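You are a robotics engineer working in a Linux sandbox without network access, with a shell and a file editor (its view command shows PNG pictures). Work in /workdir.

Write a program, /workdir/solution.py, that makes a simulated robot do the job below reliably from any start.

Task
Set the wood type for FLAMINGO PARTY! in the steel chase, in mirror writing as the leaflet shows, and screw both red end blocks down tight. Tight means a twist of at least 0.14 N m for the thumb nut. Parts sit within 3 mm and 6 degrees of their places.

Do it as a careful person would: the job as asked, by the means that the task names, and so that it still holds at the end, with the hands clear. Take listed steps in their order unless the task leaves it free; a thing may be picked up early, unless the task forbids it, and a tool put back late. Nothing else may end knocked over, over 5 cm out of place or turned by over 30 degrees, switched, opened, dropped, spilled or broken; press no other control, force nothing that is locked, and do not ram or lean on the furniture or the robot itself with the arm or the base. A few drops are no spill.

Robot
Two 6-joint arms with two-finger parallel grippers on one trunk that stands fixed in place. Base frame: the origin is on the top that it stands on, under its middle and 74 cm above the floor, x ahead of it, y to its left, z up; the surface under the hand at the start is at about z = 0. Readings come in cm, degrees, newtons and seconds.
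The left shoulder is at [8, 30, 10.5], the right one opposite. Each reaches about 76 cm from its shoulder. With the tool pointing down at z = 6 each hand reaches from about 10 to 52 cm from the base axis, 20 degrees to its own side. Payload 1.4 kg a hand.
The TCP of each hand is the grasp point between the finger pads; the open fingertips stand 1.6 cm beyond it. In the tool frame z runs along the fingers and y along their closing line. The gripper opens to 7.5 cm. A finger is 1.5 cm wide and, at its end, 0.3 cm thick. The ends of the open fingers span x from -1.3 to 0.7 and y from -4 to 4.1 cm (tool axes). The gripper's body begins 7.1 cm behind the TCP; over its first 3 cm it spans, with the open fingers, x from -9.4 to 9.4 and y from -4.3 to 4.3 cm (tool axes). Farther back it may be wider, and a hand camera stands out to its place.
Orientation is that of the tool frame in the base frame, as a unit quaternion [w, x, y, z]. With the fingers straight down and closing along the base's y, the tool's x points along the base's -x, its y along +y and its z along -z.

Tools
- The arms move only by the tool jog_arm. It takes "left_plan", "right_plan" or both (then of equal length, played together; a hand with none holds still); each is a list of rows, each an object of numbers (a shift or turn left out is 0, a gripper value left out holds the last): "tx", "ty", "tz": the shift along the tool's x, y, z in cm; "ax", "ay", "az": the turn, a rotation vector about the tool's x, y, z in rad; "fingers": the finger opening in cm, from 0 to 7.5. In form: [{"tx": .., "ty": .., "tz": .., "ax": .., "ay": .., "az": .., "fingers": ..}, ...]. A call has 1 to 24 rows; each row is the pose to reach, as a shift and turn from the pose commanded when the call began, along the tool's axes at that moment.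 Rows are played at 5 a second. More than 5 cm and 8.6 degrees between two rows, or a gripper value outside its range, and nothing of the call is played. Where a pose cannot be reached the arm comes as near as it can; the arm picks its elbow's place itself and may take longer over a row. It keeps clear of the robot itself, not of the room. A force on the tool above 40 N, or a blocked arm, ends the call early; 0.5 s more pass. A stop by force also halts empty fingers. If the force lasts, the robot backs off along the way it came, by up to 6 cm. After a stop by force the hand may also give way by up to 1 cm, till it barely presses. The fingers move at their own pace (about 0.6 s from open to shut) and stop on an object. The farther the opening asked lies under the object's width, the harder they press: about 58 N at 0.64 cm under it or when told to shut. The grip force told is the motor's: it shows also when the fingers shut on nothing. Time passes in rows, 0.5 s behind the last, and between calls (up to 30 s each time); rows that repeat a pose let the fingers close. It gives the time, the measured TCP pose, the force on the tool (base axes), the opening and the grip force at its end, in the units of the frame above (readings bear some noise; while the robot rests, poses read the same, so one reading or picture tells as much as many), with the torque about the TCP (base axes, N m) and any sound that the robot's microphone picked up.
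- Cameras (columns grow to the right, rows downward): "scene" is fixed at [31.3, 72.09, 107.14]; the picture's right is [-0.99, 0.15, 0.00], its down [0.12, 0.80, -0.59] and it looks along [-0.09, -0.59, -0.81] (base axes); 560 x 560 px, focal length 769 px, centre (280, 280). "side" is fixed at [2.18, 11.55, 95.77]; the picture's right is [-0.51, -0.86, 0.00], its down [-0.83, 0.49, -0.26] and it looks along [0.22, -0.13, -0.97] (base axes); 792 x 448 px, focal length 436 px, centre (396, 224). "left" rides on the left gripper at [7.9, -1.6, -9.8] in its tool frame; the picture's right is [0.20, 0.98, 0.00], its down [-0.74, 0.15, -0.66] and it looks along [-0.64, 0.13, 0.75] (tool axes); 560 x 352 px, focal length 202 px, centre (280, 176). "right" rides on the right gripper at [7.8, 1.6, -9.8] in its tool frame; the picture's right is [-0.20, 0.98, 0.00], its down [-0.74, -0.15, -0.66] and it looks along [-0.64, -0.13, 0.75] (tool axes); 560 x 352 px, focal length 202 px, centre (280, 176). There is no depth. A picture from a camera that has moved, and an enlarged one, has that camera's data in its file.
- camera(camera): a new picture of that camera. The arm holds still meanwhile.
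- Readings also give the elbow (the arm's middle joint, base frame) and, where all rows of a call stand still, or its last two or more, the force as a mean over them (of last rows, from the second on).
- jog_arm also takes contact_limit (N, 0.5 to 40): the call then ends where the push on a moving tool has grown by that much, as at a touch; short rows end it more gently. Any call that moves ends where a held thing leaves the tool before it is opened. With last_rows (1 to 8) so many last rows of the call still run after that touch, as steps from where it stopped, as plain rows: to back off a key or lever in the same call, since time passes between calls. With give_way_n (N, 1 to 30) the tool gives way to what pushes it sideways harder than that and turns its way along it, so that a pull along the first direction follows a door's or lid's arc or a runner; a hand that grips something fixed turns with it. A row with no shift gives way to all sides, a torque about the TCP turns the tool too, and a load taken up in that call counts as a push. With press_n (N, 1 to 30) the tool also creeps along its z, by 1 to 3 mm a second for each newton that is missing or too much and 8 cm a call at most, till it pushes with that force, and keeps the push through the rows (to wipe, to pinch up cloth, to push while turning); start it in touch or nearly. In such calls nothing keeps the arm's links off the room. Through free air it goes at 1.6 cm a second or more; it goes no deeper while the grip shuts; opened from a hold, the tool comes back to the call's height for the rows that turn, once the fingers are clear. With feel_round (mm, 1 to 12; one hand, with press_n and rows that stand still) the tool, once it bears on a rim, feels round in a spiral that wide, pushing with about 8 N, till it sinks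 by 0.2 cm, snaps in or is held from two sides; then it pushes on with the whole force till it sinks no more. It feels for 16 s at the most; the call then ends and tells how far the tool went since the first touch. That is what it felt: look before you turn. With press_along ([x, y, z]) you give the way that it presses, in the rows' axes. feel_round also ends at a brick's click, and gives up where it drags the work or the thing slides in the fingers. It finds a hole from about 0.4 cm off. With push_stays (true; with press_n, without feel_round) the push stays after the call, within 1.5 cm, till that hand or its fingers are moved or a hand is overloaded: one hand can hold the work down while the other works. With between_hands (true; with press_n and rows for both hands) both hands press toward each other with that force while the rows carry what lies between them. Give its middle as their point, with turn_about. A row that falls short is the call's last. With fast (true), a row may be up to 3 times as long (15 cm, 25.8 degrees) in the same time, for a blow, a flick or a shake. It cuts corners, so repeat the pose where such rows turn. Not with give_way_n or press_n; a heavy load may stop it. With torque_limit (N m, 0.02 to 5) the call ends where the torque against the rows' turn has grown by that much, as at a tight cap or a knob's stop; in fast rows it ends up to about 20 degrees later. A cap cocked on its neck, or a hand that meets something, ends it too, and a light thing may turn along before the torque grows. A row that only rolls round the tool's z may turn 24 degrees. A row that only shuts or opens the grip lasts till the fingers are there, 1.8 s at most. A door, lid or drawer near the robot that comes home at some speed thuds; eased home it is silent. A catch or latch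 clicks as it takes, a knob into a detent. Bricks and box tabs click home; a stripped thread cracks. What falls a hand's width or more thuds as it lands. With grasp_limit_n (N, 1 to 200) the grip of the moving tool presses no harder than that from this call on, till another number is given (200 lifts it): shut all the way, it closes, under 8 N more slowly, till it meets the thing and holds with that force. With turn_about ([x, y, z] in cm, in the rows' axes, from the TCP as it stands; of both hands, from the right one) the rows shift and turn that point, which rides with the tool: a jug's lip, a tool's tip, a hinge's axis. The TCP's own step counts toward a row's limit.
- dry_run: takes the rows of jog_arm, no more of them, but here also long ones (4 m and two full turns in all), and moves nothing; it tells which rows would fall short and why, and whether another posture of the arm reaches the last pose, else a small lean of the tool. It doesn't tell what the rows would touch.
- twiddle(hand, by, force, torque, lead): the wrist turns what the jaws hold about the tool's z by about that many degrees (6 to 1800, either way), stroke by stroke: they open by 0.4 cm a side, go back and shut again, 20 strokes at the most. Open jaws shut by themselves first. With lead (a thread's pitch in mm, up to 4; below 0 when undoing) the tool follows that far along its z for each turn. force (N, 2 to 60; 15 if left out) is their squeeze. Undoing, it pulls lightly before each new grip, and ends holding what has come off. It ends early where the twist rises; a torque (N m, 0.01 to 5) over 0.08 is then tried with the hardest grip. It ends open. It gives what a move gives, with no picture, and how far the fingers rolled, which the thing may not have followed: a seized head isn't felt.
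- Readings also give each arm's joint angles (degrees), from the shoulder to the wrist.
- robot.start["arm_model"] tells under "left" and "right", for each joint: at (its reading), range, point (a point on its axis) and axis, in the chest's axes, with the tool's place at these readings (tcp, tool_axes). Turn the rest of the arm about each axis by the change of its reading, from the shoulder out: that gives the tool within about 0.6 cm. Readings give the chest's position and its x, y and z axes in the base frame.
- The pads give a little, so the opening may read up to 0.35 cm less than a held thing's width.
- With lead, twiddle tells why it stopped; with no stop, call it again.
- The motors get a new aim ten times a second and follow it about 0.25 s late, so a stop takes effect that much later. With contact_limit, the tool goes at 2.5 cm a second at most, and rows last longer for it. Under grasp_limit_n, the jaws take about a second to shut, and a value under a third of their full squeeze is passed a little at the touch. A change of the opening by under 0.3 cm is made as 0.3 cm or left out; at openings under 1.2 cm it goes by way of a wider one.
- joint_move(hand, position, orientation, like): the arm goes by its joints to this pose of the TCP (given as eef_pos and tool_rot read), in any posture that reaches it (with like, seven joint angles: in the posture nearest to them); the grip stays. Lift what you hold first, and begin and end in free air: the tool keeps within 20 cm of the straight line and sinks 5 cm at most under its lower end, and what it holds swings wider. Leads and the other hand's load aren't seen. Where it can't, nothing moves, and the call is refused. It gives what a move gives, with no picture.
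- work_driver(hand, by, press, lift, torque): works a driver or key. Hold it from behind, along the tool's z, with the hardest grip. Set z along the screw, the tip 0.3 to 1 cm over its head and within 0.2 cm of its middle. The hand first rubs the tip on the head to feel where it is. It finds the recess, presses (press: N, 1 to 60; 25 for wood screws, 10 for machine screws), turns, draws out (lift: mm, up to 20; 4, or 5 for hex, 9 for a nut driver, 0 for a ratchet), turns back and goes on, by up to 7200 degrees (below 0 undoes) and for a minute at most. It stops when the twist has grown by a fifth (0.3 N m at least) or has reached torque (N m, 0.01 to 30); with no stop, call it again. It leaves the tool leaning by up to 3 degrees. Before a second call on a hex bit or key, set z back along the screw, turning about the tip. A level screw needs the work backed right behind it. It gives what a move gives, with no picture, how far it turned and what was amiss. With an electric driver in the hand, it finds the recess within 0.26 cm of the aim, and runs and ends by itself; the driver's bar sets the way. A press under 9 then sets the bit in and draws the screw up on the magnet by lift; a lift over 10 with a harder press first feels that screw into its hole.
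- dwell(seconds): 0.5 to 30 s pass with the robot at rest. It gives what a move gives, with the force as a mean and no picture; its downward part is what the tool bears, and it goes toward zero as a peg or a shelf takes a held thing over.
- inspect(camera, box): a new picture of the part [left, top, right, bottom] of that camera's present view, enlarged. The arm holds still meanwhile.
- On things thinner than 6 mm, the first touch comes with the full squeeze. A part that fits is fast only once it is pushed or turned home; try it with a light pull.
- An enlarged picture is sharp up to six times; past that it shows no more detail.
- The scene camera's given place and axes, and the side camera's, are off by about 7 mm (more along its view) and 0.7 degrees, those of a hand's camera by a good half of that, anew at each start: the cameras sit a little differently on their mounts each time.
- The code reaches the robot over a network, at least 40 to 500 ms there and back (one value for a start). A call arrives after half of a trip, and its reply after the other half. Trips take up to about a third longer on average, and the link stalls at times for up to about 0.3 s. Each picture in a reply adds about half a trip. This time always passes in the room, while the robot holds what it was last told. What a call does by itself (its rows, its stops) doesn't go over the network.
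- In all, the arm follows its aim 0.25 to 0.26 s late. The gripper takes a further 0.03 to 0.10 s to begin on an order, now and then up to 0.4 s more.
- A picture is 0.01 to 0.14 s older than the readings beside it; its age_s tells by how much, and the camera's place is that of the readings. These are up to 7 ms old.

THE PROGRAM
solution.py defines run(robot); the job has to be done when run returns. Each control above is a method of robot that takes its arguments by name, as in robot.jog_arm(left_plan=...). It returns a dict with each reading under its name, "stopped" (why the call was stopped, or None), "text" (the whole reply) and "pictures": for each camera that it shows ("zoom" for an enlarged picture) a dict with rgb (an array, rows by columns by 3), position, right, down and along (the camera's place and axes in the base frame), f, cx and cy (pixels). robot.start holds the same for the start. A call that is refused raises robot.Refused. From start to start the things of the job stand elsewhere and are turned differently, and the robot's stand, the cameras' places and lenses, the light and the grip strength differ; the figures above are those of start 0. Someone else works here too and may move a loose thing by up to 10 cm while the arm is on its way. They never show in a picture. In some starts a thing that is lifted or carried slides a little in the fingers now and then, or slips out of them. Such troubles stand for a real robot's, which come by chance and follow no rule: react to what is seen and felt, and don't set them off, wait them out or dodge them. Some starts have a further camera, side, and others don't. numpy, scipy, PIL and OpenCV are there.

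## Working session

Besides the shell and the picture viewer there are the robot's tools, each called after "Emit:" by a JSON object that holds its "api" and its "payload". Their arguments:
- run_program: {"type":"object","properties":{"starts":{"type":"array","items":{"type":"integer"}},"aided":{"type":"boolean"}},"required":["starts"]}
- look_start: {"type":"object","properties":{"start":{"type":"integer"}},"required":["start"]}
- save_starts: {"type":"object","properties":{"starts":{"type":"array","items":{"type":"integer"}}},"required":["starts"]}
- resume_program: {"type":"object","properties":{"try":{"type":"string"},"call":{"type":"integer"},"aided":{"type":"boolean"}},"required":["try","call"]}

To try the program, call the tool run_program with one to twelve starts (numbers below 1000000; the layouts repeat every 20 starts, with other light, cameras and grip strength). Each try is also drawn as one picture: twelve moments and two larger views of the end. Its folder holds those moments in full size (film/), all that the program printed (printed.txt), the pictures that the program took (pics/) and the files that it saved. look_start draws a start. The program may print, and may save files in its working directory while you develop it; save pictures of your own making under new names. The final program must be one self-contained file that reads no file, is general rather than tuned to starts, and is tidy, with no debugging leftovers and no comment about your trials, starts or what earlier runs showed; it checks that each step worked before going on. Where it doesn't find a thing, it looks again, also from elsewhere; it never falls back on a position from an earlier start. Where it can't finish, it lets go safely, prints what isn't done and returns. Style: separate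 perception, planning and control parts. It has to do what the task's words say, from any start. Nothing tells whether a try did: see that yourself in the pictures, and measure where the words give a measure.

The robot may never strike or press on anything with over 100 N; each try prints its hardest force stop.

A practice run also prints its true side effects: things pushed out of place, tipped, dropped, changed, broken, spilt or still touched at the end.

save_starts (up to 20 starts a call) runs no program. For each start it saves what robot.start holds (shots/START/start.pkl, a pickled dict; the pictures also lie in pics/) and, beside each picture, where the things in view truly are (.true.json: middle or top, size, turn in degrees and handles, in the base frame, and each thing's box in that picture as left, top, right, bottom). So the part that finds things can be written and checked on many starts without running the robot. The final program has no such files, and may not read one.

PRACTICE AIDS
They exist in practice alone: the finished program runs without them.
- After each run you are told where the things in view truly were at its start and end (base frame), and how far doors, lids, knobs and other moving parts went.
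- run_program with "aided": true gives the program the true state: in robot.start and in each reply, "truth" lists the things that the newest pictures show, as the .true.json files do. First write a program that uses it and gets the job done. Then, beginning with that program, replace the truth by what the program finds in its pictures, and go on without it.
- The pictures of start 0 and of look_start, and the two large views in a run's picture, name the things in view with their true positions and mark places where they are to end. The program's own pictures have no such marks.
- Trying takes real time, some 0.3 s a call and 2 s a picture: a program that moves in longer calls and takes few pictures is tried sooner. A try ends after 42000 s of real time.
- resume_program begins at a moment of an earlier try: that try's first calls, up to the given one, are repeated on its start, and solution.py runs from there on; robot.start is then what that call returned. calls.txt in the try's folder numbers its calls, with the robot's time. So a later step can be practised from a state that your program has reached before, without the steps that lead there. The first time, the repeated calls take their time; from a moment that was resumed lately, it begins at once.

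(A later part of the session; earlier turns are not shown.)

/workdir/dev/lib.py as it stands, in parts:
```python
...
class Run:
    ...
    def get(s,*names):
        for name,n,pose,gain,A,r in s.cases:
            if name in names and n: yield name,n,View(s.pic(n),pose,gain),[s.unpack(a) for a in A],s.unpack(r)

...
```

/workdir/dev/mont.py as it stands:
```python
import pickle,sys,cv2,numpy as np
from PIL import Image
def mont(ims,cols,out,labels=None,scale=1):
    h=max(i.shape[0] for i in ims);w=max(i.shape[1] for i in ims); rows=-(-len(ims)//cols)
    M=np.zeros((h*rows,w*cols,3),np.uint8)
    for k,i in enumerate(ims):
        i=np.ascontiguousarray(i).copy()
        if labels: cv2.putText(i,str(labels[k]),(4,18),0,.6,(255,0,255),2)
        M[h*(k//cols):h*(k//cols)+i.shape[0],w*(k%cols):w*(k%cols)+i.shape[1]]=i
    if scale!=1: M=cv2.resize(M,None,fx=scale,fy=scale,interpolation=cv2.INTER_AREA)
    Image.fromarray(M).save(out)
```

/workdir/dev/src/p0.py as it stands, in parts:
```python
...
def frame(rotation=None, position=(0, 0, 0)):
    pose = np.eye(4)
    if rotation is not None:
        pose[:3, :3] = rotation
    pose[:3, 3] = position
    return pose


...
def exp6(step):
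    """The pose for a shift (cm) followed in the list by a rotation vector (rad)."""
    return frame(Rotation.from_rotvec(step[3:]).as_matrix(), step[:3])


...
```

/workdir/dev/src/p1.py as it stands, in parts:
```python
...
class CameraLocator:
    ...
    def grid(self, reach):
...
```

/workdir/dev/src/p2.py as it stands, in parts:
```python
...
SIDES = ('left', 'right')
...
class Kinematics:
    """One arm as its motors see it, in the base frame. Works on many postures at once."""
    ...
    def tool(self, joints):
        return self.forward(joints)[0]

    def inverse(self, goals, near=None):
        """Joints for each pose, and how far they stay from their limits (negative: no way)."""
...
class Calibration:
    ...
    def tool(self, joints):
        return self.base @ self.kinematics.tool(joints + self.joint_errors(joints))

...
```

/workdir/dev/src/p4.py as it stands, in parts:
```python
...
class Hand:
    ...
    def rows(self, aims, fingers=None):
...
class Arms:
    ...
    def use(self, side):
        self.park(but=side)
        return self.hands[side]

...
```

```bash
cd /workdir/dev; cat src/p4.py src/p5.py
```

```text
# ======================================================================================
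# Control: one arm, and its camera
# ======================================================================================

class Interrupted(Exception):
    """A step didn't go as planned; looking again and starting it anew may help."""


class GiveUp(Exception):
    """The job can't be taken any further."""


class Hand:
    """Moves one arm to poses in the world, and makes up for the friction in its joints."""
    FRICTION_LAG = np.array([0.2, 0.5, 0.4, 0.3, 0.25, 0.25])
    STIFFNESS = np.array([1.4, 1.4, 1.4, 0.175, 0.175, 0.175])     # N m a degree
    ROLL_FRICTION = 0.04    # N m

    def __init__(self, robot, side, base):
        self.robot, self.side = robot, side
        self.kinematics = Kinematics(robot.start, side)
        self.model = Calibration(self.kinematics, told_pose(robot.start['pictures'][side]), base)
        self.read(robot.start)
        self.aim = self.joints          # the posture last commanded
        self.bias = np.zeros(6)         # what the aim has to lead by, besides friction
        self.aim_known = True
        self.parked = self.is_shut = False

    def read(self, reply):
        w, x, y, z = reply[f'{self.side}_tool_rot']
        told = frame(Rotation.from_quat([x, y, z, w]).as_matrix(), reply[f'{self.side}_eef_pos'])
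        coarse = np.array(reply[f'{self.side}_joint angles'], float)[Kinematics.JOINTS]
        self.joints = self.kinematics.inverse(told[None], coarse)[0][0]
        self.width = reply[f'{self.side}_width']
        self.force = np.array(reply[f'{self.side}_wrist_force'])

    @property
    def pose(self):
        return self.model.tool(self.joints)

    def rows(self, aims, fingers=None):
        steps = [log6(inv(self.kinematics.tool(self.aim)) @ pose)
                 for pose in self.kinematics.tool(np.asarray(aims))]
        for before, step in zip(steps, steps[1:]):
            if np.linalg.norm(step[3:] - before[3:]) > np.pi:     # past half a turn, keep on the same way round
                step[3:] -= 2 * np.pi * unit(step[3:])
        grip = {} if fingers is None else {'fingers': float(np.clip(fingers, 0, 7.5))}
        return [dict(zip(('tx', 'ty', 'tz', 'ax', 'ay', 'az'), map(float, step)), **grip) for step in steps]

    def call(self, aims, fingers=None, **options):
        """One call of the robot. Gives its reply, with 'stopped' set also where it ended far short."""
        self.parked = False
        try:
            reply = self.robot.jog_arm(**{f'{self.side}_plan': self.rows(aims, fingers)}, **options)
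        except self.robot.Refused as refusal:
            raise Interrupted(f'a move of the {self.side} arm was refused: {refusal}') from refusal
        self.is_shut = self.is_shut if fingers is None else fingers == 0
        self.read(reply)
        self.aim, stopped = aims[-1], reply['stopped']
        if any('out of reach' in key for key in reply):
            self.aim_known = False
            if np.abs(self.aim - self.bias - self.joints).max() > 2:
                stopped = stopped or 'out of reach'
        if 'is now the measured one' in (stopped or ''):
            self.aim, self.aim_known = self.joints, True
        elif stopped:       # the robot has moved its aim by itself
            self.aim, self.aim_known = self.joints + self.bias, False
        return {**reply, 'stopped': stopped}

    def regain_aim(self):
        """In free air: names the present posture outright, so that the aim is known again."""
        pose = self.kinematics.tool(self.joints)
        x, y, z, w = Rotation.from_matrix(pose[:3, :3]).as_quat().tolist()
        try:
            reply = self.robot.joint_move(hand=self.side, position=pose[:3, 3].tolist(), orientation=[w, x, y, z],
                                          like=np.insert(self.joints, 2, 0).tolist())
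        except self.robot.Refused:
            return
        self.aim, self.aim_known, self.bias = self.joints, True, np.zeros(6)
        self.read(reply)

    def strain(self, posture, force):
        """How far the joints' aims must lie beyond a posture to push with that force there."""
        tool, twists = self.kinematics.forward(posture)
        force = force @ self.model.base[:3, :3]
        wrench = np.r_[force, np.cross(apply(tool, Z * FINGER_REACH), force)]
        return wrench @ twists / 100 / self.STIFFNESS

    def lead_through(self, postures, strains=0.0):
        """Aims for these postures, in which each joint leads by its friction, a row apart."""
        aims, before = [], self.joints
        last, lead = self.aim, np.clip(self.aim - self.bias - self.joints, -self.FRICTION_LAG, self.FRICTION_LAG)
        for posture, strain in zip(postures, np.broadcast_to(strains, np.shape(postures))):
            moving = np.abs(posture - before) > 0.06
            lead = np.where(moving, self.FRICTION_LAG * np.sign(posture - before), lead)
            before = np.where(moving, posture, before)
            aim = np.clip(posture + lead + strain + self.bias, *(self.kinematics.limits + (0.5, -0.5)).T)
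            a, b = self.kinematics.tool(np.array([last, aim]))
            parts = int(np.ceil(max(distance(a, b) / 4.8, angle_between(a, b) / 8.3, 0.1)))
            aims += list(np.linspace(last, aim, parts + 1)[1:])
            last = aim
        return aims

    def play(self, postures, fingers=None, strains=0.0):
        aims = self.lead_through(postures, strains)
        for first in range(0, len(aims), 24):
            reply = self.call(aims[first:first + 24], fingers)
            if reply['stopped']:
                raise Interrupted(f"the {self.side} arm was stopped: {reply['stopped']}")

    def postures(self, legs):
        """Joint angles along straight legs, each given as its end pose and its number of rows."""
        poses, start = [], self.pose
        for end, count in legs:
            step = log6(inv(start) @ end)
            poses += [start @ exp6(step * share) for share in np.arange(1, count + 1) / count]
            start = end
        postures, room = self.model.joints_for(poses, self.joints)
        if room.min() < -3:
            raise Interrupted(f'the {self.side} arm would meet its limits')
        return postures

    def glide(self, *legs, fingers=None):
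        self.play(self.postures(legs), fingers)

    def push(self, *legs):
        """Slides along what the hand touches. Each leg also names the force at its end."""
        postures = self.postures([(end, count) for end, count, _ in legs])
        forces = [np.zeros(3)]
        for _, count, force in legs:
            forces += list(np.linspace(forces[-1], force, count + 1)[1:])
        self.play(postures, strains=[self.strain(*row) for row in zip(postures, forces[1:])])

    def settle(self, goal, tolerance, tries=4):
        """Corrects the aim in free air till the TCP is that near a pose."""
        for _ in range(tries):
            if is_near(self.pose, goal, tolerance, 1.2):
                return True
            lag = self.aim - self.bias - self.joints
            self.bias = np.clip(self.bias + lag - np.clip(lag, -self.FRICTION_LAG, self.FRICTION_LAG), -2, 2)
            self.glide((goal, 2))
        return distance(self.pose, goal) < tolerance

    def travel(self, goal, fingers=None):
        """Swings over to a pose, nowhere lower than on the straight way."""
        if not self.aim_known:
            self.regain_aim()
        (end,), (room,) = self.model.joints_for([goal])
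        if room < 0:
            raise Interrupted(f"the {self.side} arm can't get there")
        count = int(max(distance(self.pose, goal) / 3.8, np.abs(end - self.joints).max() / 7.5)) + 1
        shares = np.r_[np.arange(1, count) / count, 1 - 0.35 / count, 1 - 0.08 / count, 1]
        postures = self.joints + np.outer(shares, end - self.joints)
        poses = self.model.tool(postures)
        poses[:, 2, 3] = np.maximum(poses[:, 2, 3], self.pose[2, 3] + shares * (goal[2, 3] - self.pose[2, 3]))
        raised, room = self.model.joints_for(poses)
        usable = (room > 0) & (np.abs(raised - postures).max(1) < 30)
        self.play(np.where(usable[:, None], raised, postures), fingers)

    def rise(self, height=6.4):
        """Takes the TCP straight up to that height, or as near to it as the arm allows."""
        pose = self.pose
        lifts = np.arange(0.5, height - pose[2, 3] + 0.25, 0.5)
        if len(lifts):
            room = self.model.joints_for([shift(z=lift) @ pose for lift in lifts], self.joints)[1]
            lift = lifts[room > 0].max(initial=0)
            self.glide((shift(z=min(lift, 0.8)) @ pose, 1), (shift(z=lift) @ pose, 1 + int(lift / 2)))

    def can_reach(self, *poses, margin=0.5):
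        """Asks the robot, which knows its own body, whether the arm can take these poses."""
        inwards = shift(*margin * unit(self.model.foot - poses[-1][:2, 3]))
        postures, room = self.model.joints_for([inwards @ pose for pose in poses])
        if room.min() < 0:
            return False
        way = np.linspace(self.joints, postures[0], 7)[1:-1]
        try:
            reply = self.robot.dry_run(**{f'{self.side}_plan': self.rows([*way, *postures])})
        except self.robot.Refused:
            return False
        short = next((value for key, value in reply.items() if 'fall short' in key), '')
        return all(int(row) <= len(way) for row in re.findall(r'\d+', short.split('(')[0]))

    def relax(self):
        """Takes the push off whatever the hand touches."""
        self.call([self.joints + self.bias])

    def grip(self, opening):
        self.call([self.aim, self.aim], opening)

    def has(self, span):
        """Whether the fingers are shut on something that wide."""
        return -0.45 < self.width - span < 0.2

    def twist(self, degrees, torque):
        """Turns what the fingers hold clockwise. True if that torque was met."""
        start = self.pose
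        angles = np.linspace(0, -degrees, 2 + int(abs(degrees) / 7.8))[1:]
        postures = self.postures([(turn(Z, angle, start[:3, 3]) @ start, 1) for angle in angles])
        reply = self.call(self.lead_through(postures)[:24], torque_limit=torque)
        slipping_at = reply[f'{self.side}_torque'][2] - self.ROLL_FRICTION
        return 'torque' in (reply['stopped'] or '') or slipping_at > torque


class Arms:
    """Both hands, of which only one at a time is out over the bench."""

    def __init__(self, hands, planner):
        self.hands, self.planner = hands, planner
        self.busy_side = None

    def use(self, side):
        self.park(but=side)
        return self.hands[side]

    def park(self, but=None):
        self.busy_side = but
        for side, hand in self.hands.items():
            if side != but and not hand.parked:
                hand.rise()
                hand.travel(self.planner.parking(side))
                hand.parked = True


class Eyes:
    """Takes pictures and works out where they were taken from."""

    def __init__(self, robot, hands, base):
        self.robot, self.hands, self.base = robot, hands, base
        self.gains = {}
        self.camera = self.wide = None
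        self.closeups = []

    def look(self, camera):
        """A new wide view. A hand's view also teaches that hand where it truly is."""
        picture = self.robot.camera(camera=camera)['pictures'][camera]
        return self.take_in(camera, picture)

    def take_in(self, camera, picture):
        told = told_pose(picture)
        if camera in self.hands:
            hand = self.hands[camera]
            hand.joints = hand.kinematics.inverse([told @ inv(hand.model.rough_mount)], hand.joints)[0][0]
            pose, covariance = hand.model.expect(hand.joints)
        else:
            pose, covariance = self.base @ told, np.diag(spread(1.5, 1.0) ** 2)
        view = View(picture, pose)
        gain = colour_gain(view)
        view.gain = self.gains[camera] = self.gains.get(camera, 1.0) if gain is None else gain
        locator = CameraLocator(view, covariance)
        view.located = locator.locate()
        if view.located and camera in self.hands:
            view.located = hand.model.saw_camera_at(hand.joints, view.pose, locator.information)
            view.pose = hand.model.camera(hand.joints)[0]
        self.camera, self.wide, self.closeups = camera, view, []
        return view

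    def closeup(self, point, radius, pixels_per_cm):
        """An enlarged view of a point in the last wide view; one taken before may do."""
        for view in self.closeups:
            if view.shows(point, radius) and view.scale(point) > 0.7 * pixels_per_cm:
                return view
        wide = self.wide
        zoom = np.clip(min(pixels_per_cm, wide.size[1] / 2.2 / radius) / wide.scale(point), 1, 6)
        extent = np.ceil(wide.size / zoom)
        corner = np.round(wide.project(point) - extent / 2).clip(0, wide.size - extent)
        box = [int(value) for value in (*corner, *(corner + extent))]
        picture = self.robot.inspect(camera=self.camera, box=box)['pictures']['zoom']
        self.closeups.append(View(picture, wide.pose, wide.gain))
        return self.closeups[-1]

    def check_fingertips(self, hand):
        """Finds the hand's camera on its mount, by where the last wide view has the fingertips."""
        x, beyond_pad, z = FINGERTIP_CORNER
        seen = 0
        for sign in (-1, 1):
            corner = np.array([x, sign * (hand.width / 2 + beyond_pad), z])
            view = self.closeup(apply(hand.pose, corner), 2.2, 70)
            pixel = find_fingertip(view, view.project(apply(hand.pose, corner)))
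            seen += pixel is not None and hand.model.saw_fingertip(view, corner, pixel)
        return seen == 2


# ======================================================================================
# Looking around
# ======================================================================================

class Scout:
    """Takes the cameras where they are needed and keeps the bench's model up to date."""
    FIRST_SIGHTS = {'left': ((-8, 25), (3, 22), (2, 6)), 'right': ((-9, -27), (3, -22), (0, -5))}
    MORE_SIGHTS = [(x, y) for y in (0, -14, 14, -28, 28, -42) for x in (-6, 10, -20)]

    def __init__(self, arms, eyes, planner, bench):
        self.arms, self.eyes, self.planner, self.bench = arms, eyes, planner, bench
        self.chase_lost = True
        self.chase_seen = False     # in the last view

    def get_bearings(self):
        """Lets each hand learn where it is, over its half of the mat, and finds the chase."""
        for side in SIDES:
            self.eyes.take_in(side, self.eyes.robot.start['pictures'][side])
        for side in SIDES:
            fingertips_seen = 0
            for sight in self.FIRST_SIGHTS[side]:
                if self.look_at(np.array(sight), [side]) and fingertips_seen < 2:
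                    fingertips_seen += self.eyes.check_fingertips(self.arms.hands[side])
        if self.chase_lost:
            self.look_for_chase()

    def look_for_chase(self):
        self.chase_lost = True
        if not self.search(lambda: not self.chase_lost, [(0, 0)]):
            raise GiveUp("the chase can't be found")

    def look_at(self, point, sides=SIDES):
        """Takes a hand's camera over a point and notes what it sees. False if none gets there."""
        options = [(rank + 3 * self.planner.awkwardness(side, pose) + (side != self.arms.busy_side), side, pose)
                   for side in sides for rank, pose in enumerate(self.planner.viewpoints(side, point)[:4])]
        for _, side, pose in sorted(options, key=lambda option: option[0]):
            hand = self.arms.use(side)
            if hand.can_reach(pose):
                hand.rise()
                hand.travel(pose, fingers=None if hand.is_shut else 7.5)
                self.survey(side, near=point)
                return True
        return False

    def look(self, camera):
        """A new view, which also tells where the chase stands now."""
        view, bench = self.eyes.look(camera), self.bench
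        pose = None
        if camera in SIDES and view.located:
            pose = find_chase(view) if self.chase_lost else fit_chase(view, bench.chase)
        self.chase_seen = pose is not None
        if self.chase_seen:
            bench.chase, self.chase_lost = pose, False
        return view

    def survey(self, camera, near=None, but=None):
        """Looks through a camera and brings the list of loose parts up to date.

        Doubtful parts near the given point are made out anew.
        """
        view, bench = self.look(camera), self.bench

        def plain(point):
            return view.shows(point, 1.5) and view.scale(point) > 4.5 and view.elevation(point) > 33

        for part in bench.loose:
            if part is not but and plain(part.centre) and view.located:
                close = near is not None and np.linalg.norm(part.centre[:2] - near[:2]) < 9
                if camera in SIDES and is_gone(view, part) or close and bench.is_doubtful(part):
                    bench.forget(part)
        for colour, shapes in SHAPES_BY_COLOUR.items():
            for point in spots(view, colour, bench.parts())[:10]:
                if plain(point) and all(np.linalg.norm(part.centre[:2] - point[:2]) > 1.2 for part in bench.loose):
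                    closeup = self.eyes.closeup(point, shapes[0].radius + 0.6, 32)
                    part = recognise(closeup, bench, colour, point)
                    if part.quality > 0.45 and is_new(closeup, part, bench.fixed()):
                        bench.note(part)

    def search(self, found, hints=()):
        """Looks from more and more places, first at the hinted ones, till found() holds."""
        fixed_cameras = [camera for camera in self.eyes.robot.start['pictures'] if camera not in SIDES]
        for sight in [*hints, *fixed_cameras, *self.MORE_SIGHTS]:
            if found():
                break
            if isinstance(sight, str):
                self.arms.park()
                self.survey(sight)
            else:
                self.look_at(np.array(sight))
        return found()

    def find(self, shape, last_seen):
        """Makes sure that a loose part of that kind is known."""
        bench, visited = self.bench, []

        def found():
            while not bench.of_kind(shape):
                unclear = [part for part in bench.loose if part.shape.body == shape.body and bench.is_doubtful(part)
                           and all(np.linalg.norm(part.centre - place) > 2 for place in visited)]
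                if not unclear:
                    return False
                visited.append(min(unclear, key=lambda part: abs(part.shape.width - shape.width)).centre)
                self.look_at(visited[-1])
            return True

        if last_seen is not None and not bench.of_kind(shape):
            self.look_at(last_seen)
        if not self.search(found):
            raise GiveUp(f"the {shape.name} can't be found")
```

```bash
cd /workdir/dev; cat src/p6.py; cat harness.py e0.py e4.py
```

```text
# ======================================================================================
# The job
# ======================================================================================

NUT_TORQUE = 0.2        # N m; well over the 0.14 that count as tight
RETRY_STEPS = ((0, 0, 0), (0, 0.1, 0), (0.12, 0, 2), (-0.12, 0, -2))    # across and along the row, turn


@dataclass
class Load:
    """A part in a hand."""
    hand: Hand
    shape: Shape
    hold: np.ndarray    # its pose in the tool
    span: float

    @property
    def pose(self):
        return self.hand.pose @ self.hold

    def tool_for(self, pose):
        return pose @ inv(self.hold)

    def above(self, pose):
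        return lifted(self.tool_for(pose), self.shape, self.hold)


class Job:
    def __init__(self, robot):
        pictures = robot.start['pictures']
        mat = find_mat(pictures.values())
        if mat is None:
            mat = find_mat(robot.camera(camera=name)['pictures'][name] for name in pictures)
        if mat is None:
            raise GiveUp("the cutting mat isn't to be seen")
        hands = {side: Hand(robot, side, inv(mat)) for side in SIDES}
        self.bench = Bench()
        self.planner = Planner(self.bench, {side: hand.model for side, hand in hands.items()})
        self.arms = Arms(hands, self.planner)
        self.eyes = Eyes(robot, hands, inv(mat))
        self.scout = Scout(self.arms, self.eyes, self.planner, self.bench)
        self.load = None
        self.last_seen = None   # where the part in question was last
        self.left_at = None     # the place in the chase at which it was let go
        self.tried = []         # the tool poses in which it was to be taken

    def run(self):
        self.persist(self.scout.get_bearings)
        for shape, seat in seats_in_order()[len(self.bench.seated):]:
            self.persist(self.install, shape, seat)
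        self.persist(self.arms.park)

    def persist(self, step, *arguments):
        """Starts a step anew for as long as there is hope for it."""
        for attempt in range(24):
            try:
                if attempt:
                    self.recover()
                return step(*arguments)
            except Interrupted as reason:
                trouble = reason
        raise GiveUp(trouble)

    def recover(self):
        """Brings the busy hand up into free air, and notices if it has lost its part."""
        load = self.load
        if load is not None:
            load.hand.grip(0)
            if not load.hand.has(load.span):
                self.last_seen, self.load = load.pose[:3, 3], None
        if self.arms.busy_side is not None:
            hand = self.arms.hands[self.arms.busy_side]
            if self.load is None and hand.is_shut:
                hand.grip(hand.width + 0.9)
            hand.rise()

    def withdraw(self):
        """Lets go of the load and takes both hands away, as far as that can be done."""
        with suppress(Interrupted, GiveUp):
            self.recover()
            if self.load is not None:
                self.put_aside(np.eye(4))
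        with suppress(Interrupted):
            if self.load is not None:
                self.set_down(self.bench.fallen(self.load.shape, self.load.pose).pose)
            self.arms.park()

    def install(self, shape, seat):
        if self.load is not None:
            self.put_aside(seat)
        if self.left_at is None:
            self.fetch(shape, seat)
            if self.load.shape is not shape:
                raise Interrupted(f'the {self.load.shape.name} is in the way')
            self.bring_to_seat(seat)
        if shape is NUT:
            self.tighten()
        part = self.check_seat(shape)
        stand_off = apply(inv(self.bench.chase @ seat), part.pose[:3, 3])[1]
        self.bench.book(shape, shift(y=max(stand_off, 0)) @ self.left_at)
        self.last_seen, self.left_at, self.tried = None, None, []

    # ---- fetching ----

    def choose_grasp(self, shape, seat):
        """The best grasp of a part of that kind or, failing that, of one that is in its way."""
        wanted = self.bench.of_kind(shape)
        beside = [part for part in self.bench.loose if part.quality > GOOD_FIT and part not in wanted
                  and any(distance(part.pose, other.pose) < 5 for other in wanted)]
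        for parts in (wanted, beside):
            options = [(grasp.cost + 2 * (part.shape is not shape) + (not part.certain)
                        + 2 * sum(is_near(tool, grasp.tool, 1.5, 6) for tool in self.tried), grasp, part)
                       for part in parts for grasp in self.planner.grasps(part, seat, self.arms.busy_side)]
            options = sorted(options, key=lambda option: option[0])[:25]
            for margin, (_, grasp, part) in product((0.5, 0), options):
                if self.arms.use(grasp.side).can_reach(grasp.hover, grasp.tool, margin=margin):
                    self.tried.append(grasp.tool)
                    return grasp, part
        for part in wanted:
            self.last_seen = part.centre
            self.bench.forget(part)
        raise Interrupted(f'no hand can take the {shape.name}')

    def approach(self, shape, seat):
        """Takes a hand over the part to fetch. Gives the grasp, and the part as seen from there."""
        self.scout.find(shape, self.last_seen)
        grasp, part = self.choose_grasp(shape, seat)
        if not part.may_be(shape):
            shape = part.shape
        hand = self.arms.use(grasp.side)
        hand.rise()
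        hand.travel(grasp.hover, fingers=max(grasp.opening, 4.5))
        self.last_seen = part.centre
        self.scout.survey(hand.side, but=part)
        closeup = self.eyes.closeup(part.centre, shape.radius + 0.8, 60)
        seen = identify(closeup, self.bench, part)
        self.bench.forget(part)
        if seen.quality <= GOOD_FIT or not is_new(closeup, seen, self.bench.fixed()):
            raise Interrupted(f"the {shape.name} isn't where it was")
        self.bench.note(seen)
        if seen.shape is not shape and seen.is_upright:
            raise Interrupted(f'the {seen.shape.name} was taken for the {shape.name}')
        options = [option for option in self.planner.grasps(seen, seat, hand.side) if option.side == hand.side
                   and option.cost < grasp.cost + 2 and is_near(option.tool, grasp.tool, 2, 15)]
        if not options:
            raise Interrupted(f'the {shape.name} needs another grasp')
        return min(options, key=lambda option: option.cost + angle_between(option.tool, grasp.tool) / 3), seen

    def fetch(self, shape, seat):
        grasp, part = self.approach(shape, seat)
        hand, shape = self.arms.hands[grasp.side], part.shape
        top = apply(part.pose, shape.corners)[:, 2].max()
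        above = shift(z=top + 0.6 - apply(grasp.tool, Z * FINGER_REACH)[2]) @ grasp.tool
        hand.glide((above, 3), fingers=grasp.opening)
        hand.settle(above, 0.25, tries=2)
        hand.glide((grasp.tool, 3))
        if distance(hand.pose, grasp.tool) < 0.6:
            hand.settle(grasp.tool, 0.12)
        if distance(hand.pose, grasp.tool) > 0.35:
            raise Interrupted(f"the fingers didn't get round the {shape.name}")
        hold = squared(inv(hand.pose) @ part.pose, shape)
        hand.grip(0)
        if not hand.has(grasp.span):
            raise Interrupted(f"the fingers didn't shut on the {shape.name}")
        self.bench.forget(part)
        self.load = Load(hand, shape, hold, grasp.span)
        hand.glide((shift(z=1) @ hand.pose, 2), (grasp.hover, 2))

    def carry_over(self, pose):
        """Takes the load over a pose, and looks how it lies in the fingers by then."""
        load = self.load
        load.hand.travel(load.above(pose))
        self.inspect_load()

    def inspect_load(self):
        load = self.load
        self.scout.look(load.hand.side)
        if not load.hand.has(load.span):
            raise Interrupted(f'the {load.shape.name} has slipped out')
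        closeup = self.eyes.closeup(apply(load.pose, load.shape.middle), load.shape.radius + 0.3, 80)
        part = fit_held(closeup, load.hand.pose, load.shape, load.hold)
        if part.quality > 0.45:
            load.hold = inv(load.hand.pose) @ part.pose

    def let_go(self, gap):
        load = self.load
        load.hand.relax()
        load.hand.grip(load.span + 2 * gap)
        self.last_seen, self.load = load.pose[:3, 3], None
        load.hand.rise()

    def put_aside(self, seat):
        """Leaves the load on the mat, where it can be taken in a better way."""
        load = self.load
        hand = self.arms.use(load.hand.side)
        places = self.planner.stopovers(hand.side, load.shape, load.hold, seat, load.pose[:3, 3])
        pose = next((pose for pose in islice(places, 40)
                     if hand.can_reach(load.above(pose), load.tool_for(pose))), None)
        if pose is None:
            raise GiveUp(f'there is no place to put the {load.shape.name} down')
        self.carry_over(pose)
        self.set_down(pose)

    def set_down(self, pose):
        load = self.load
        tool = load.tool_for(pose)
        load.hand.glide((shift(z=0.7) @ tool, 3), (shift(z=-0.2) @ tool, 3))
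        self.bench.note(self.bench.fallen(load.shape, pose))
        self.let_go(0.7)

    # ---- seating ----

    def bring_to_seat(self, seat):
        """Puts the load in its place in the chase and lets go."""
        load = self.load
        hand, shape = load.hand, load.shape
        insert = {NUT: self.start_nut, END_BLOCK: self.thread_on}.get(shape, self.slide_in)
        for across, along, angle in RETRY_STEPS:
            goal = self.planner.goal(hand.side, shape, load.hold, seat)
            if goal is None or not self.arms.use(hand.side).can_reach(load.above(goal), load.tool_for(goal)):
                break
            place = inv(self.bench.chase) @ goal
            self.carry_over(goal)
            if self.eyes.wide.located and not self.scout.chase_seen:
                self.scout.look_for_chase()
            elif self.planner.suits(shape, load.hold, seat, self.bench.chase @ place, HOLD_SLACK):
                if insert(shift(across, along) @ place @ turn(Z, angle)):
                    self.left_at = place
                    return self.let_go(0.45)
                hand.rise()
        raise Interrupted(f"the {shape.name} doesn't go into its place as it is held")

    def is_down(self):
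        return self.load.pose[2, 3] < CHASE_FLOOR + 0.35

    def slide_in(self, place):
        """Dips one edge of a block into its row, finds the wall with it, and packs the block."""
        load, hand, chase = self.load, self.load.hand, self.bench.chase
        across, along, up = chase[:3, :3].T
        x, y, z = place[:3, 3]
        entry = shift(y=max(self.bench.row_end(x) + load.shape.width / 2 - y, 0) + ENTRY_GAP) @ place
        tilted = turn(Y, -ENTRY_TILT, entry[:3, 3] - X * TYPE_LENGTH / 2) @ entry

        def dipped(short, depth):
            """The tool's pose with that edge so short of the wall, and so far below the wall's top."""
            return load.tool_for(chase @ shift(short, 0, CHASE_TOP - z - depth) @ tilted)

        hand.glide((dipped(0.38, -1.5), 3), (dipped(0.38, -0.5), 2))
        hand.settle(dipped(0.38, -0.5), 0.15)
        level, home = load.tool_for(chase @ entry), load.tool_for(chase @ place)
        hand.push((dipped(0.38, 0.35), 3, -0.3 * up),
                  (dipped(0.12, 0.4), 3, -0.5 * up - 3 * across),
                  (dipped(0, 0.45), 4, -0.5 * up - 3.5 * across),
                  (level, 5, -2 * up - 2.5 * across),
                  (level, 2, -2 * up))
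        if not self.is_down():
            return False
        hand.push((level, 1, -up), (home, 3, -up - along), (home, 3, -up - 3 * along))
        return True

    def onto_stud(self, place):
        """Lowers the load's hole onto the stud. Each miss is seen, and made up for in the next go."""
        load, hand = self.load, self.load.hand
        for _ in range(3):
            tool = load.tool_for(self.bench.chase @ shift(z=STUD_TOP - place[2, 3]) @ place)
            hand.glide((shift(z=0.4) @ tool, 3))
            hand.settle(shift(z=0.4) @ tool, 0.12)
            hand.glide((shift(z=-0.2) @ tool, 3), (shift(z=-0.85) @ tool, 3))
            hand.relax()
            self.inspect_load()
            if load.pose[2, 3] < STUD_TOP - 0.25:
                return True
            hand.glide((shift(z=0.4) @ hand.pose, 1))
        return False

    def thread_on(self, place):
        """Puts an end block over its stud, and rocks it down into its row."""
        load, hand = self.load, self.load.hand
        if not self.onto_stud(shift(y=0.05) @ place):
            return False
        for angle in (0, 2.5, 5):
            hand.push(*[(load.tool_for(self.bench.chase @ place @ turn(Z, share * angle)), rows, -2.5 * Z)
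                        for share, rows in ((0, 4), (1, 3), (-1, 6), (0, 3))[:4 if angle else 2]])
            if self.is_down():
                return True
        return False

    def start_nut(self, place):
        return self.onto_stud(place)

    def tighten(self):
        """Screws the nut that sits on its stud down, till two strokes in a row meet the torque."""
        seated = self.left_at[2, 3]
        height, stops = NUT_START, 0
        for count in range(40):
            if count % 4 == 0 or stops:
                height = self.check_seat(NUT, height - seated).pose[2, 3]
                if stops >= 2 and height < seated + 0.2:
                    return
                tips = np.r_[apply(self.bench.chase, self.left_at[:3, 3])[:2], max(height + 0.25, seated + 0.4)]
                stroke = self.planner.stroke(tips)
                if stroke is None:
                    raise GiveUp('no hand can turn a thumb nut')
            side, first, last = stroke
            hand, tool = self.arms.use(side), reaching(tips, first)
            hand.travel(shift(z=1.2) @ tool, fingers=NUT_OPENING)
            hand.glide((tool, 3))
            hand.settle(tool, 0.15)
            hand.grip(0)
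            if hand.has(2 * NUT_RADIUS):
                stops = stops + 1 if hand.twist(40 if stops else first - last, NUT_TORQUE) else 0
            hand.grip(NUT_OPENING)
            hand.rise(tool[2, 3] + 1.2)
        raise GiveUp("a thumb nut doesn't come tight")

    def check_seat(self, shape, rise=0.0):
        """The part that was left in the chase, as seen there; if in doubt, from a second place."""
        highest = NUT_START + 0.25 if shape is NUT else CHASE_FLOOR + 0.4
        for second_look in (False, True):
            if second_look:
                self.scout.look_at(apply(self.bench.chase, self.left_at[:3, 3]))
            else:
                self.scout.look(self.arms.busy_side)
            pose = self.bench.chase @ shift(z=rise) @ self.left_at
            part = fit_seated(self.eyes.closeup(apply(pose, shape.middle), shape.radius + 0.4, 70), shape, pose)
            if part.quality > SEATED_FIT[shape.body] and part.pose[2, 3] < highest and tilt_of(part.pose) < 8:
                return part
        self.left_at = None
        raise Interrupted(f"the {shape.name} isn't in its place")


def run(robot):
    job = None
    try:
        job = Job(robot)
        job.run()
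    except GiveUp as reason:
        done = len(job.bench.seated) if job else 0
        print(f'Stopped: {reason}.')
        print('Not in place or not tight:', ', '.join(shape.name for shape, _ in seats_in_order()[done:]) or 'none')
        if job:
            job.withdraw()


# ---------------------------------------------------------------- development harness
import pickle as _pk, time as _tm, traceback as _tb, types as _ty
np.set_printoptions(precision=2,suppress=True,linewidth=250)
_out=None; _R=None
def _fmt(v):
    if isinstance(v,Part): return f'<{v.shape.name}{"" if v.certain else "?"} q{v.quality:.2f} {_fmt(v.pose)}>'
    if isinstance(v,Shape): return v.name
    if isinstance(v,Grasp): return f'G({v.side} c{v.cost:.1f} d{v.direct:d} o{v.opening:.1f} {_fmt(v.tool)})'
    if isinstance(v,Hand): return v.side
    if isinstance(v,View): return f'V{int(v.located)}'
    if isinstance(v,np.ndarray) and v.shape==(4,4):
        P=v if v[2,2]>0 else v@FINGERS_DOWN
        return '[%.2f %.2f %.2f y%.1f t%.1f]'%(*v[:3,3],yaw_of(P),tilt_of(P))
    if isinstance(v,(tuple,list)): return '('+' '.join(_fmt(x) for x in v[:6])+')'
    if isinstance(v,float): return f'{v:.2f}'
    if callable(v) or isinstance(v,(Bench,Job,Eyes,Planner,Scout)): return ''
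    return str(v)
def LOG(*a):
    if _out: print(f'#{_R.n} t{_R.t:.0f}',*[_fmt(x) for x in a],file=_out,flush=True)
class _Logged:
    def __init__(s,robot):
        s._r=robot; s.start=robot.start; s.Refused=robot.Refused; s.n=0; s.t=0; s.truth=None
        s.f=open('calls.pkl','wb'); _pk.dump(dict(robot.start),s.f)
    def __getattr__(s,name):
        def f(**kw):
            try: r=getattr(s._r,name)(**kw)
            except s.Refused as e:
                _pk.dump((name,kw,str(e)),s.f); s.f.flush(); LOG('REFUSED',name,str(e)[:200]); raise
            s.n+=1; s.t=r.get('t',s.t); s.truth=r.get('truth',s.truth); d=dict(r)
            d['pictures']={k:{**p,'rgb':cv2.imencode('.png',np.ascontiguousarray(p['rgb']),[cv2.IMWRITE_PNG_COMPRESSION,1])[1]} for k,p in r.get('pictures',{}).items()}
            _pk.dump((name,kw,d),s.f); s.f.flush()
            if r.get('stopped') or any('of reach' in k or 'short' in k for k in r) or name=='twiddle' or 'feel_round' in kw or 'torque_limit' in kw or 'sound' in r['text']: LOG('  !',name,r.get('stopped'),{k:v for k,v in r.items() if not k.startswith(('left_','right_','chest','text','pictures','truth','stopped')) and k!='t' and 'allow' not in k},*([r['left_torque'],r['right_torque']] if 'torque_limit' in kw else []))
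            return r
        return f
def _trace(owner,name,args=True,post=None):
    fn=owner[name] if isinstance(owner,dict) else getattr(owner,name,None)
    if fn is None: return
    def w(*a,**k):
        try: r=fn(*a,**k)
        except (Interrupted,GiveUp) as e:
            if not getattr(e,'told',0): e.told=1; LOG(name,'RAISED',repr(e))
            raise
        if post: post(r,*a,**k)
        else: LOG(name,*(a if args else ()),'->',r)
        return r
    if isinstance(owner,dict): owner[name]=w
    else: setattr(owner,name,w)
def _moved(r,h,*legs,**k):
    g=legs[-1][0]; LOG('   glide',h,g,'err',h.pose[:3,3]-g[:3,3],np.degrees(log6(h.pose@inv(g))[3:]).round(1),'F',h.force,'w',h.width)
def _cases():
    f=open('cases.pkl','wb'); G=globals(); of=View.__init__
    def tagged(v,*a):
        of(v,*a); v.n=_R.n
    View.__init__=tagged
    def pack(x):
        if isinstance(x,Shape): return ('shape',x.name)
        if isinstance(x,Part): return ('part',x.shape.name,x.pose,x.quality,x.certain)
        if isinstance(x,Bench): return ('bench',x.chase,[pack(p) for p in x.loose],[(s.name,p) for s,p in x.seated])
        return x
    def hook(n):
        fn=G[n]
        def w(v,*a,**k):
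            A=[pack(x) for x in a]; r=fn(v,*a,**k); _pk.dump((n,v.n,v.pose,v.gain,A,pack(r)),f); f.flush(); return r
        G[n]=w
    for n in ('recognise','identify','fit_held','fit_seated','find_fingertip','fit_chase'): hook(n)
def _install():
    G=globals(); _cases()
    for n in ('recognise','recognise_fallen','identify','fit_held','fit_seated'): _trace(G,n,False)
    _trace(G,'find_chase',False); _trace(G,'fit_chase',False); _trace(G,'find_fingertip',False)
    _trace(Hand,'glide',post=_moved); _trace(Hand,'travel',post=lambda r,h,g,**k:_moved(r,h,(g,1)))
    _trace(Hand,'push',post=lambda r,h,*l:_moved(r,h,*l))
    _trace(Hand,'twist',post=lambda r,h,d,t:LOG('   twist',h,d,r,h.width,h.pose))
    _trace(Hand,'grip',post=lambda r,h,o,*n:LOG('   grip',h,o,'w',h.width,h.pose))
    _trace(Eyes,'take_in',post=lambda r,e,c,p:LOG('  look',c,r,*([e.hands[c].pose] if c in e.hands else [])))
    _trace(Eyes,'check_fingertips',post=lambda r,e,h:LOG('fingertips',r,h.model.state[20:23],np.degrees(h.model.state[23:])))
    for n in ('choose_grasp','fetch','put_aside','install','bring_to_seat','slide_in','thread_on','onto_stud','check_seat','recover','withdraw')+TRACE: _trace(Job,n)
    for n in ('look_at','find'): _trace(Scout,n)
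    for n in ('fetch','bring_to_seat'): _checkpointed(n)
TRACE=()
_SH={s.name:s for v in SHAPES_BY_COLOUR.values() for s in v}
def _plain(o): return {k:v for k,v in o.__dict__.items() if isinstance(v,(np.ndarray,np.generic,float,int,bool,str,type(None)))}
def _checkpointed(name):
    fn=getattr(Job,name)
    def w(j,*a):
        b=j.bench; l=j.load
        d=dict(hands={s:(_plain(h),_plain(h.model)) for s,h in j.arms.hands.items()},job=_plain(j),scout=_plain(j.scout),arms=_plain(j.arms),gains=j.eyes.gains,chase=b.chase,
          loose=[(p.shape.name,_plain(p)) for p in b.loose],seated=[(s.name,p) for s,p in b.seated],load=l and (l.hand.side,l.shape.name,l.hold,l.span),args=[x.name if isinstance(x,Shape) else x for x in a],name=name)
        with open('ckpt.pkl','ab') as f: _pk.dump((_R.n,d),f)
        LOG('CKPT',name,*a[:1]); return fn(j,*a)
    setattr(Job,name,w)
def resumed(robot,run,n):
    import os
    folder=f'/workdir/runs/{run}/'
    with open(folder+'calls.pkl','rb') as f: robot.start=_pk.load(f)
    robot.f.seek(0); robot.f.truncate(); _pk.dump(robot.start,robot.f)
    with open(folder+'ckpt.pkl','rb') as f:
        while True:
            k,d=_pk.load(f)
            if k==n: break
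    j=Job(robot); b=j.bench
    for s,(h,m) in d['hands'].items(): j.arms.hands[s].__dict__.update(h); j.arms.hands[s].model.__dict__.update(m)
    j.__dict__.update(d['job']); j.scout.__dict__.update(d.get('scout',{'chase_lost':False})); j.arms.__dict__.update(d['arms']); j.eyes.gains=d['gains']; b.chase=d['chase']
    b.loose=[Part(_SH[n],**{k:v for k,v in p.items()}) for n,p in d['loose']]; b.seated=[(_SH[n],p) for n,p in d['seated']]
    l=d['load']; j.load=l and Load(j.arms.hands[l[0]],_SH[l[1]],l[2],l[3])
    return j,d['args'][-1]
_run0=run
def main(robot): return _run0(robot)
def run(robot):
    global _out,_R
    _out=open('trace.txt','w'); _R=_Logged(robot); _install(); t=_tm.process_time()
    try: main(_R)
    except Exception: s=_tb.format_exc(); LOG(s); print(s.strip().split('\n')[-1][:200])
    print('calls',_R.n,'t',_R.t,'cpu',round(_tm.process_time()-t))

def main(robot):
    j,seat=resumed(robot,'013_start7',50)
    load=j.load; hand=load.hand
    goal=j.planner.goal(hand.side,load.shape,load.hold,seat); place=inv(j.bench.chase)@goal
    for dx,yaw,dz in [(0,0,0),(0.2,0,0),(-0.2,0,0),(0.35,0,0),(0,3,0),(0.1,-3,0),(-0.3,0,0),(0,0,0.2),(0.1,0,-0.2),(0,0,0)]:
        j.carry_over(j.bench.chase@place); goal=j.bench.chase@place
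        ok=j.slide_in(j.nudged(goal,dx,0,dz)@turn(Z,yaw))
        print(dx,yaw,dz,ok,apply(inv(j.bench.chase@place),load.pose[:3,3]),round(yaw_of(load.pose),1),j.bench.chase[:2,3],hand.force)
        hand.relax(); hand.rise()
```

```bash
cd /workdir/dev; cat lib.py; cat t39.py; cat tr.sh; cat ed.py; ls ../runs
```

```text
import glob,os,pickle,time,json,sys
_d=os.path.dirname(os.path.abspath(__file__))
for _f in sorted(glob.glob(_d+'/src/p*.py')): exec(compile(open(_f).read(),_f,'exec'))
from mont import mont
np.set_printoptions(precision=2,suppress=True,linewidth=200)
def overlay(v,parts,chase=None):
    im=np.clip(v.rgb,0,255).astype(np.uint8).copy()
    for p in parts:
        d=v.draw(p.shape,p.pose); e=(cv2.dilate(d,np.ones((2,2)))!=cv2.erode(d,np.ones((2,2)))); im[e]=(0,255,255)
    if chase is not None:
        for u in v.project(apply(chase,CHASE_POINTS)).clip(-9e3,9e3): cv2.circle(im,(int(u[0]+.5),int(u[1]+.5)),1,(255,0,255),-1)
    return im
def show(p): return f'{p.shape.name} q{p.quality:.2f} e{p.evidence:.1f} {p.pose[:3,3]} yaw {yaw_of(p.pose):.1f} tilt {tilt_of(p.pose):.1f}'
SH={s.name:s for v in SHAPES_BY_COLOUR.values() for s in v}
def stream(path):
    out=[]
    with open(path,'rb') as f:
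        while True:
            try: out.append(pickle.load(f))
            except EOFError: return out
def rundir(r): return r if '/' in r else f'/workdir/runs/{r}'
class Run:
    def __init__(s,r):
        L=stream(rundir(r)+'/calls.pkl'); s.start=L[0]; s.calls=[None]+[c for c in L[1:] if not isinstance(c[2],str)]; s.name=r
        try: s.cases=stream(rundir(r)+'/cases.pkl')
        except FileNotFoundError: s.cases=[]
    def pic(s,n):
        p=dict(list(s.calls[n][2]['pictures'].values())[0]); p['rgb']=cv2.imdecode(p['rgb'],1); return p
    def unpack(s,x):
        if isinstance(x,tuple) and x and isinstance(x[0],str):
            if x[0]=='shape': return SH[x[1]]
            if x[0]=='part': return Part(SH[x[1]],x[2],x[3],0,*x[4:])
            if x[0]=='bench': return Bench(x[1],[s.unpack(p) for p in x[2]],[(SH[n],p) for n,p in x[3]])
        return x
    def get(s,*names):
        for name,n,pose,gain,A,r in s.cases:
            if name in names and n: yield name,n,View(s.pic(n),pose,gain),[s.unpack(a) for a in A],s.unpack(r)

def crop(v,parts,point,r=2.6,size=240):
    im=overlay(v,parts); z=size/2/r/v.scale(point); o=size/2-z*v.project(point)
    return cv2.warpAffine(im,np.c_[z*np.eye(2),o],(size,size),flags=cv2.INTER_LINEAR)

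class _Dummy:
    class Refused(Exception): pass
def offline(run,n):
    """Job as it was at a checkpoint, without a robot."""
    r=_Dummy(); folder=rundir(run)+'/'
    with open(folder+'calls.pkl','rb') as f: r.start=pickle.load(f)
    d=[d for k,d in stream(folder+'ckpt.pkl') if k<=n][-1]
    j=Job(r); b=j.bench
    for s,(h,m) in d['hands'].items(): j.arms.hands[s].__dict__.update(h); j.arms.hands[s].model.__dict__.update(m)
    j.__dict__.update(d['job']); j.arms.__dict__.update(d['arms']); b.chase=d['chase']
    b.loose=[Part(SH[n],**p) for n,p in d['loose']]; b.seated=[(SH[n],p) for n,p in d['seated']]
    l=d['load']; j.load=l and Load(j.arms.hands[l[0]],SH[l[1]],l[2],l[3])
    return j,d['args'][-1]
def pf(v):
    P=v if v[2,2]>0 else v@FINGERS_DOWN
    return '[%.2f %.2f %.2f y%.1f t%.1f]'%(*v[:3,3],yaw_of(P),tilt_of(P))
from lib import *
for run in sys.argv[1:]:
    R=Run(run); chase=None; print(run)
    for name,n,v,A,r in R.get('fit_chase','fit_held','fit_seated'):
        if name=='fit_chase':
            if r is not None: chase=r
            continue
        if r.shape.body=='wood': continue
        def rel(pose):
            L=inv(chase)@pose; return np.r_[L[0,3]-2.7*np.sign(L[0,3]),L[1,3]-STUD_Y,L[2,3]]
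        q=rel(r.pose)
        if np.abs(q[:2]).max()>1: continue
        cam=v.pose[:3,3]; p=r.pose[:3,3]; on=cam+(p-cam)*(STUD_TOP-cam[2])/(p[2]-cam[2])
        if name=='fit_held': print(' ',n,name,r.shape.name[:3],'q%.2f'%r.quality,q,'ray',unit(p-cam),*(('on top:',rel(frame(position=on))[:2]) if 2<q[2]<2.6 else ()))
        elif r.shape is not NUT: print(' ',n,name,r.shape.name[:3],'q%.2f'%r.quality,q)
#!/bin/bash
# tr.sh RUN from to [grep -v pattern]
awk -v a=$2 -v b=$3 '{n=substr($1,2)+0; if(n>=a&&n<=b)print}' /workdir/runs/$1/trace.txt | grep -Ev "${4:-glide|fit_chase|  look |CKPT|recover|report  inter}" | sed -E 's/ t[0-9]+ / /; s/ +/ /g' | cut -c1-${W:-190}
def sub(f,a,b):
    f='/workdir/dev/src/'+f+'.py'; s=open(f).read(); assert s.count(a)==1,(f,s.count(a),a); open(f,'w').write(s.replace(a,b))
def between(f,a,b,new):
    f='/workdir/dev/src/'+f+'.py'; s=open(f).read(); assert s.count(a)==1,(f,s.count(a),a); i=s.index(a); j=s.index(b,i+1) if b else len(s); open(f,'w').write(s[:i]+new+s[j:])
002_start0
003_start0
004_start0
004_start11
004_start3
005_start0
006_start0
006_start5
007_start2
007_start5
008_start2
009_start2
010_start2
011_start2
012_start2
013_start1
013_start18
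013_start3
013_start7
014_start7
015_start7
016_start7
017_start4
017_start6
017_start8
017_start9
018_start4
019_start4
019_start6
019_start8
019_start9
```

```bash
cd /workdir/dev; cat e1.py e2.py e3.py | cut -c1-220 | head -70; grep -l "feel_round" ../runs/*/calls.txt 2>/dev/null
```

```text
def main(robot): Job(robot).run(5)
def main(robot):
    j=Job(robot); j.scout.get_bearings()
    for shape,seat in seats_in_order()[16:]: j.install(shape,seat)
    j.arms.park()
def main(robot):
    j,seat=resumed(robot,'007_start2',129); hand=j.load.hand
    j.bring_to_seat(seat)
    def tw(by,tq):
        t=reaching((*(j.bench.chase@seat)[:2,3],1.7),25)
        hand.grip(2.8); hand.rise(5); j.scout.look('left'); LOG('chase',j.bench.chase); hand.travel(shift(z=1.5)@t); hand.glide((t,3)); hand.settle(t,.15); hand.grip(0)
        LOG('TW',by,tq,hand.twist(by,tq))
    for by,tq in ((-25,.1),(-25,.14),(-25,.18),(-25,.22),(-25,.3),(-25,2),(90,.25),(40,.3),(40,2),(90,2),(-25,2),(-25,2)): tw(by,tq)
    hand.grip(2.8); hand.rise(5)
```

```bash
cd /workdir/dev; cat > t41.py <<'E'
from lib import *
def series(run):
    R=Run(run); out=[]
    K={s:Kinematics(R.start,s) for s in SIDES}
    def q_of(r,s):
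        w,x,y,z=r[f'{s}_tool_rot']; told=frame(Rotation.from_quat([x,y,z,w]).as_matrix(),r[f'{s}_eef_pos'])
        return K[s].inverse(told[None],np.array(r[f'{s}_joint angles'],float)[Kinematics.JOINTS])[0][0]
    q={s:q_of(R.start,s) for s in SIDES}; cmd={s:K[s].tool(q[s]) for s in SIDES}; known={s:True for s in SIDES}; aim=dict(q)
    for n,c in enumerate(R.calls):
        if c is None: continue
        name,kw,r=c
        if name=='joint_move':
            s=kw['hand']; w,x,y,z=kw['orientation']; cmd[s]=frame(Rotation.from_quat([x,y,z,w]).as_matrix(),kw['position']); known[s]=True; q[s]=q_of(r,s); aim[s]=K[s].inverse(cmd[s][None],q[s])[0][0]
        if name!='jog_arm': continue
        s='left' if 'left_plan' in kw else 'right'; rows=kw[s+'_plan']
        P=[cmd[s]@exp6(np.array([w[k] for k in ('tx','ty','tz','ax','ay','az')])) for w in rows]
        q1=q_of(r,s); A=K[s].inverse(np.array(P[-3:]),q1)[0]
        if r['stopped'] or any('out of reach' in k for k in r):
            known[s]='is now the measured' in (r['stopped'] or ''); cmd[s]=K[s].tool(q1); aim[s]=q1; q[s]=q1; continue
        cmd[s]=P[-1]
        if known[s]: out.append(dict(n=n,s=s,rows=len(rows),q0=q[s],q1=q1,a0=aim[s],A=A,z=K[s].tool(q1)[2,3],w=r[s+'_width'],F=r[s+'_wrist_force'],fingers=rows[0].get('fingers')))
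        q[s]=q1; aim[s]=A[-1]
    return out
if __name__=='__main__':
    D={r:series(r) for r in ['019_start8','019_start6','019_start9','017_start4','017_start8','013_start1','013_start3']}
    pickle.dump(D,open('lags.pkl','wb')); print({k:len(v) for k,v in D.items()})
E
time python t41.py; python t39.py 019_start8 019_start9 | cut -c1-150
```

```text
{'019_start8': 633, '019_start6': 182, '019_start9': 683, '017_start4': 189, '017_start8': 221, '013_start1': 643, '013_start3': 622}
019_start8
  525 fit_held end q0.90 [0.32 0.1  3.27] ray [ 0.15 -0.7  -0.7 ]
  532 fit_held end q0.91 [-0.03 -0.06  1.72] ray [ 0.14 -0.7  -0.7 ]
  538 fit_seated end q0.81 [0.05 0.2  0.47]
  552 fit_held end q0.89 [-0.19 -0.04  3.1 ] ray [ 0.09  0.73 -0.68]
  559 fit_held end q0.70 [-0.02  0.09  1.65] ray [ 0.1   0.74 -0.66]
  565 fit_seated end q0.47 [-0.03 -0.06  0.62]
  580 fit_held thu q0.77 [ 0.34 -0.39  3.56] ray [ 0.37  0.42 -0.83]
  589 fit_held thu q0.81 [0.02 0.23 2.22] ray [ 0.38  0.43 -0.82] on top: [-0.01  0.2 ]
  597 fit_held thu q0.77 [-0.11  0.16  2.23] ray [ 0.37  0.44 -0.82] on top: [-0.14  0.13]
  603 fit_held thu q0.81 [0.01 0.05 1.85] ray [ 0.37  0.42 -0.83]
  759 fit_held thu q0.85 [ 0.36 -0.68  3.88] ray [ 0.66 -0.39 -0.64]
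  768 fit_held thu q0.83 [-0.09 -0.02  2.16] ray [ 0.65 -0.39 -0.66] on top: [-0.21  0.05]
  774 fit_held thu q0.83 [ 0.01 -0.12  2.15] ray [ 0.65 -0.39 -0.65] on top: [-0.12 -0.05]
  780 fit_held thu q0.83 [ 0.12 -0.05  1.8 ] ray [ 0.65 -0.39 -0.65]
019_start9
  504 fit_held end q0.87 [ 0.03 -0.21  3.56] ray [ 0.11 -0.72 -0.68]
  509 fit_held end q0.88 [-0.03 -0.14  1.6 ] ray [ 0.12 -0.73 -0.67]
  517 fit_held end q0.86 [-0.09 -0.07  3.74] ray [ 0.11 -0.73 -0.68]
  526 fit_held end q0.87 [0.14 0.07 2.1 ] ray [ 0.12 -0.73 -0.67] on top: [0.1  0.27]
  532 fit_held end q0.88 [0.03 0.18 2.08] ray [ 0.12 -0.73 -0.67] on top: [-0.01  0.39]
  542 fit_held end q0.88 [0.07 0.06 2.08] ray [ 0.13 -0.72 -0.68] on top: [0.04 0.28]
  548 fit_held end q0.89 [-0.05  0.14  3.67] ray [ 0.12 -0.72 -0.68]
  557 fit_held end q0.88 [0.06 0.02 2.09] ray [ 0.15 -0.72 -0.68] on top: [0.02 0.22]
  563 fit_held end q0.88 [ 0.11 -0.22  1.48] ray [ 0.15 -0.72 -0.68]
  571 fit_seated end q0.80 [-0.01  0.08  0.35]
  610 fit_held end q0.89 [-0.02  0.04  3.23] ray [ 0.11 -0.73 -0.68]
  617 fit_held end q0.86 [ 0.14 -0.09  2.03] ray [ 0.14 -0.71 -0.69] on top: [0.09 0.17]
  625 fit_held end q0.89 [-0.04 -0.05  2.07] ray [ 0.13 -0.71 -0.69] on top: [-0.08  0.16]
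  634 fit_held end q0.89 [ 0.09 -0.19  1.58] ray [ 0.13 -0.72 -0.68]
  640 fit_seated end q0.80 [-0.02  0.05  0.31]
  660 fit_held thu q0.77 [ 0.05 -0.23  3.45] ray [ 0.23  0.51 -0.83]
  669 fit_held thu q0.81 [0.   0.06 1.84] ray [ 0.24  0.51 -0.83]
  807 fit_held thu q0.73 [-0.02  0.05  2.01] ray [ 0.52 -0.3  -0.8 ] on top: [-0.2   0.15]
  816 fit_held thu q0.76 [0.01 0.02 1.86] ray [ 0.51 -0.35 -0.78]
real	0m12.589s
user	0m12.381s
sys	0m0.296s
```

```bash
cd /workdir/dev; cat > t42.py <<'E'
from lib import *
import matplotlib; matplotlib.use('Agg'); import matplotlib.pyplot as plt
D=pickle.load(open('lags.pkl','rb'))
runs=['019_start8','019_start9','013_start1']
fig,ax=plt.subplots(6,6,figsize=(20,14))
for i,(run,s) in enumerate(product(runs,SIDES)):
    L=[d for d in D[run] if d['s']==s and d['z']>5.3]
    for j in range(6):
        for d in L:
            dq=d['q1'][j]-d['q0'][j]; A=d['A']
            ax[i,j].plot(np.sign(dq)*np.log10(1+abs(dq)/0.05),A[-1][j]-d['q1'][j],'.',color='r' if d['rows']==2 else 'b',ms=4)
        ax[i,j].set_ylim(-1.5,1.5); ax[i,j].grid(); ax[i,j].set_title(f'{run} {s} j{j}',fontsize=8)
plt.tight_layout(); plt.savefig('/tmp/lags.png',dpi=80)
E
python t42.py
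```

```text
Traceback (most recent call last):
  File "/workdir/dev/t42.py", line 2, in <module>
    import matplotlib; matplotlib.use('Agg'); import matplotlib.pyplot as plt
    ^^^^^^^^^^^^^^^^^
ModuleNotFoundError: No module named 'matplotlib'
```

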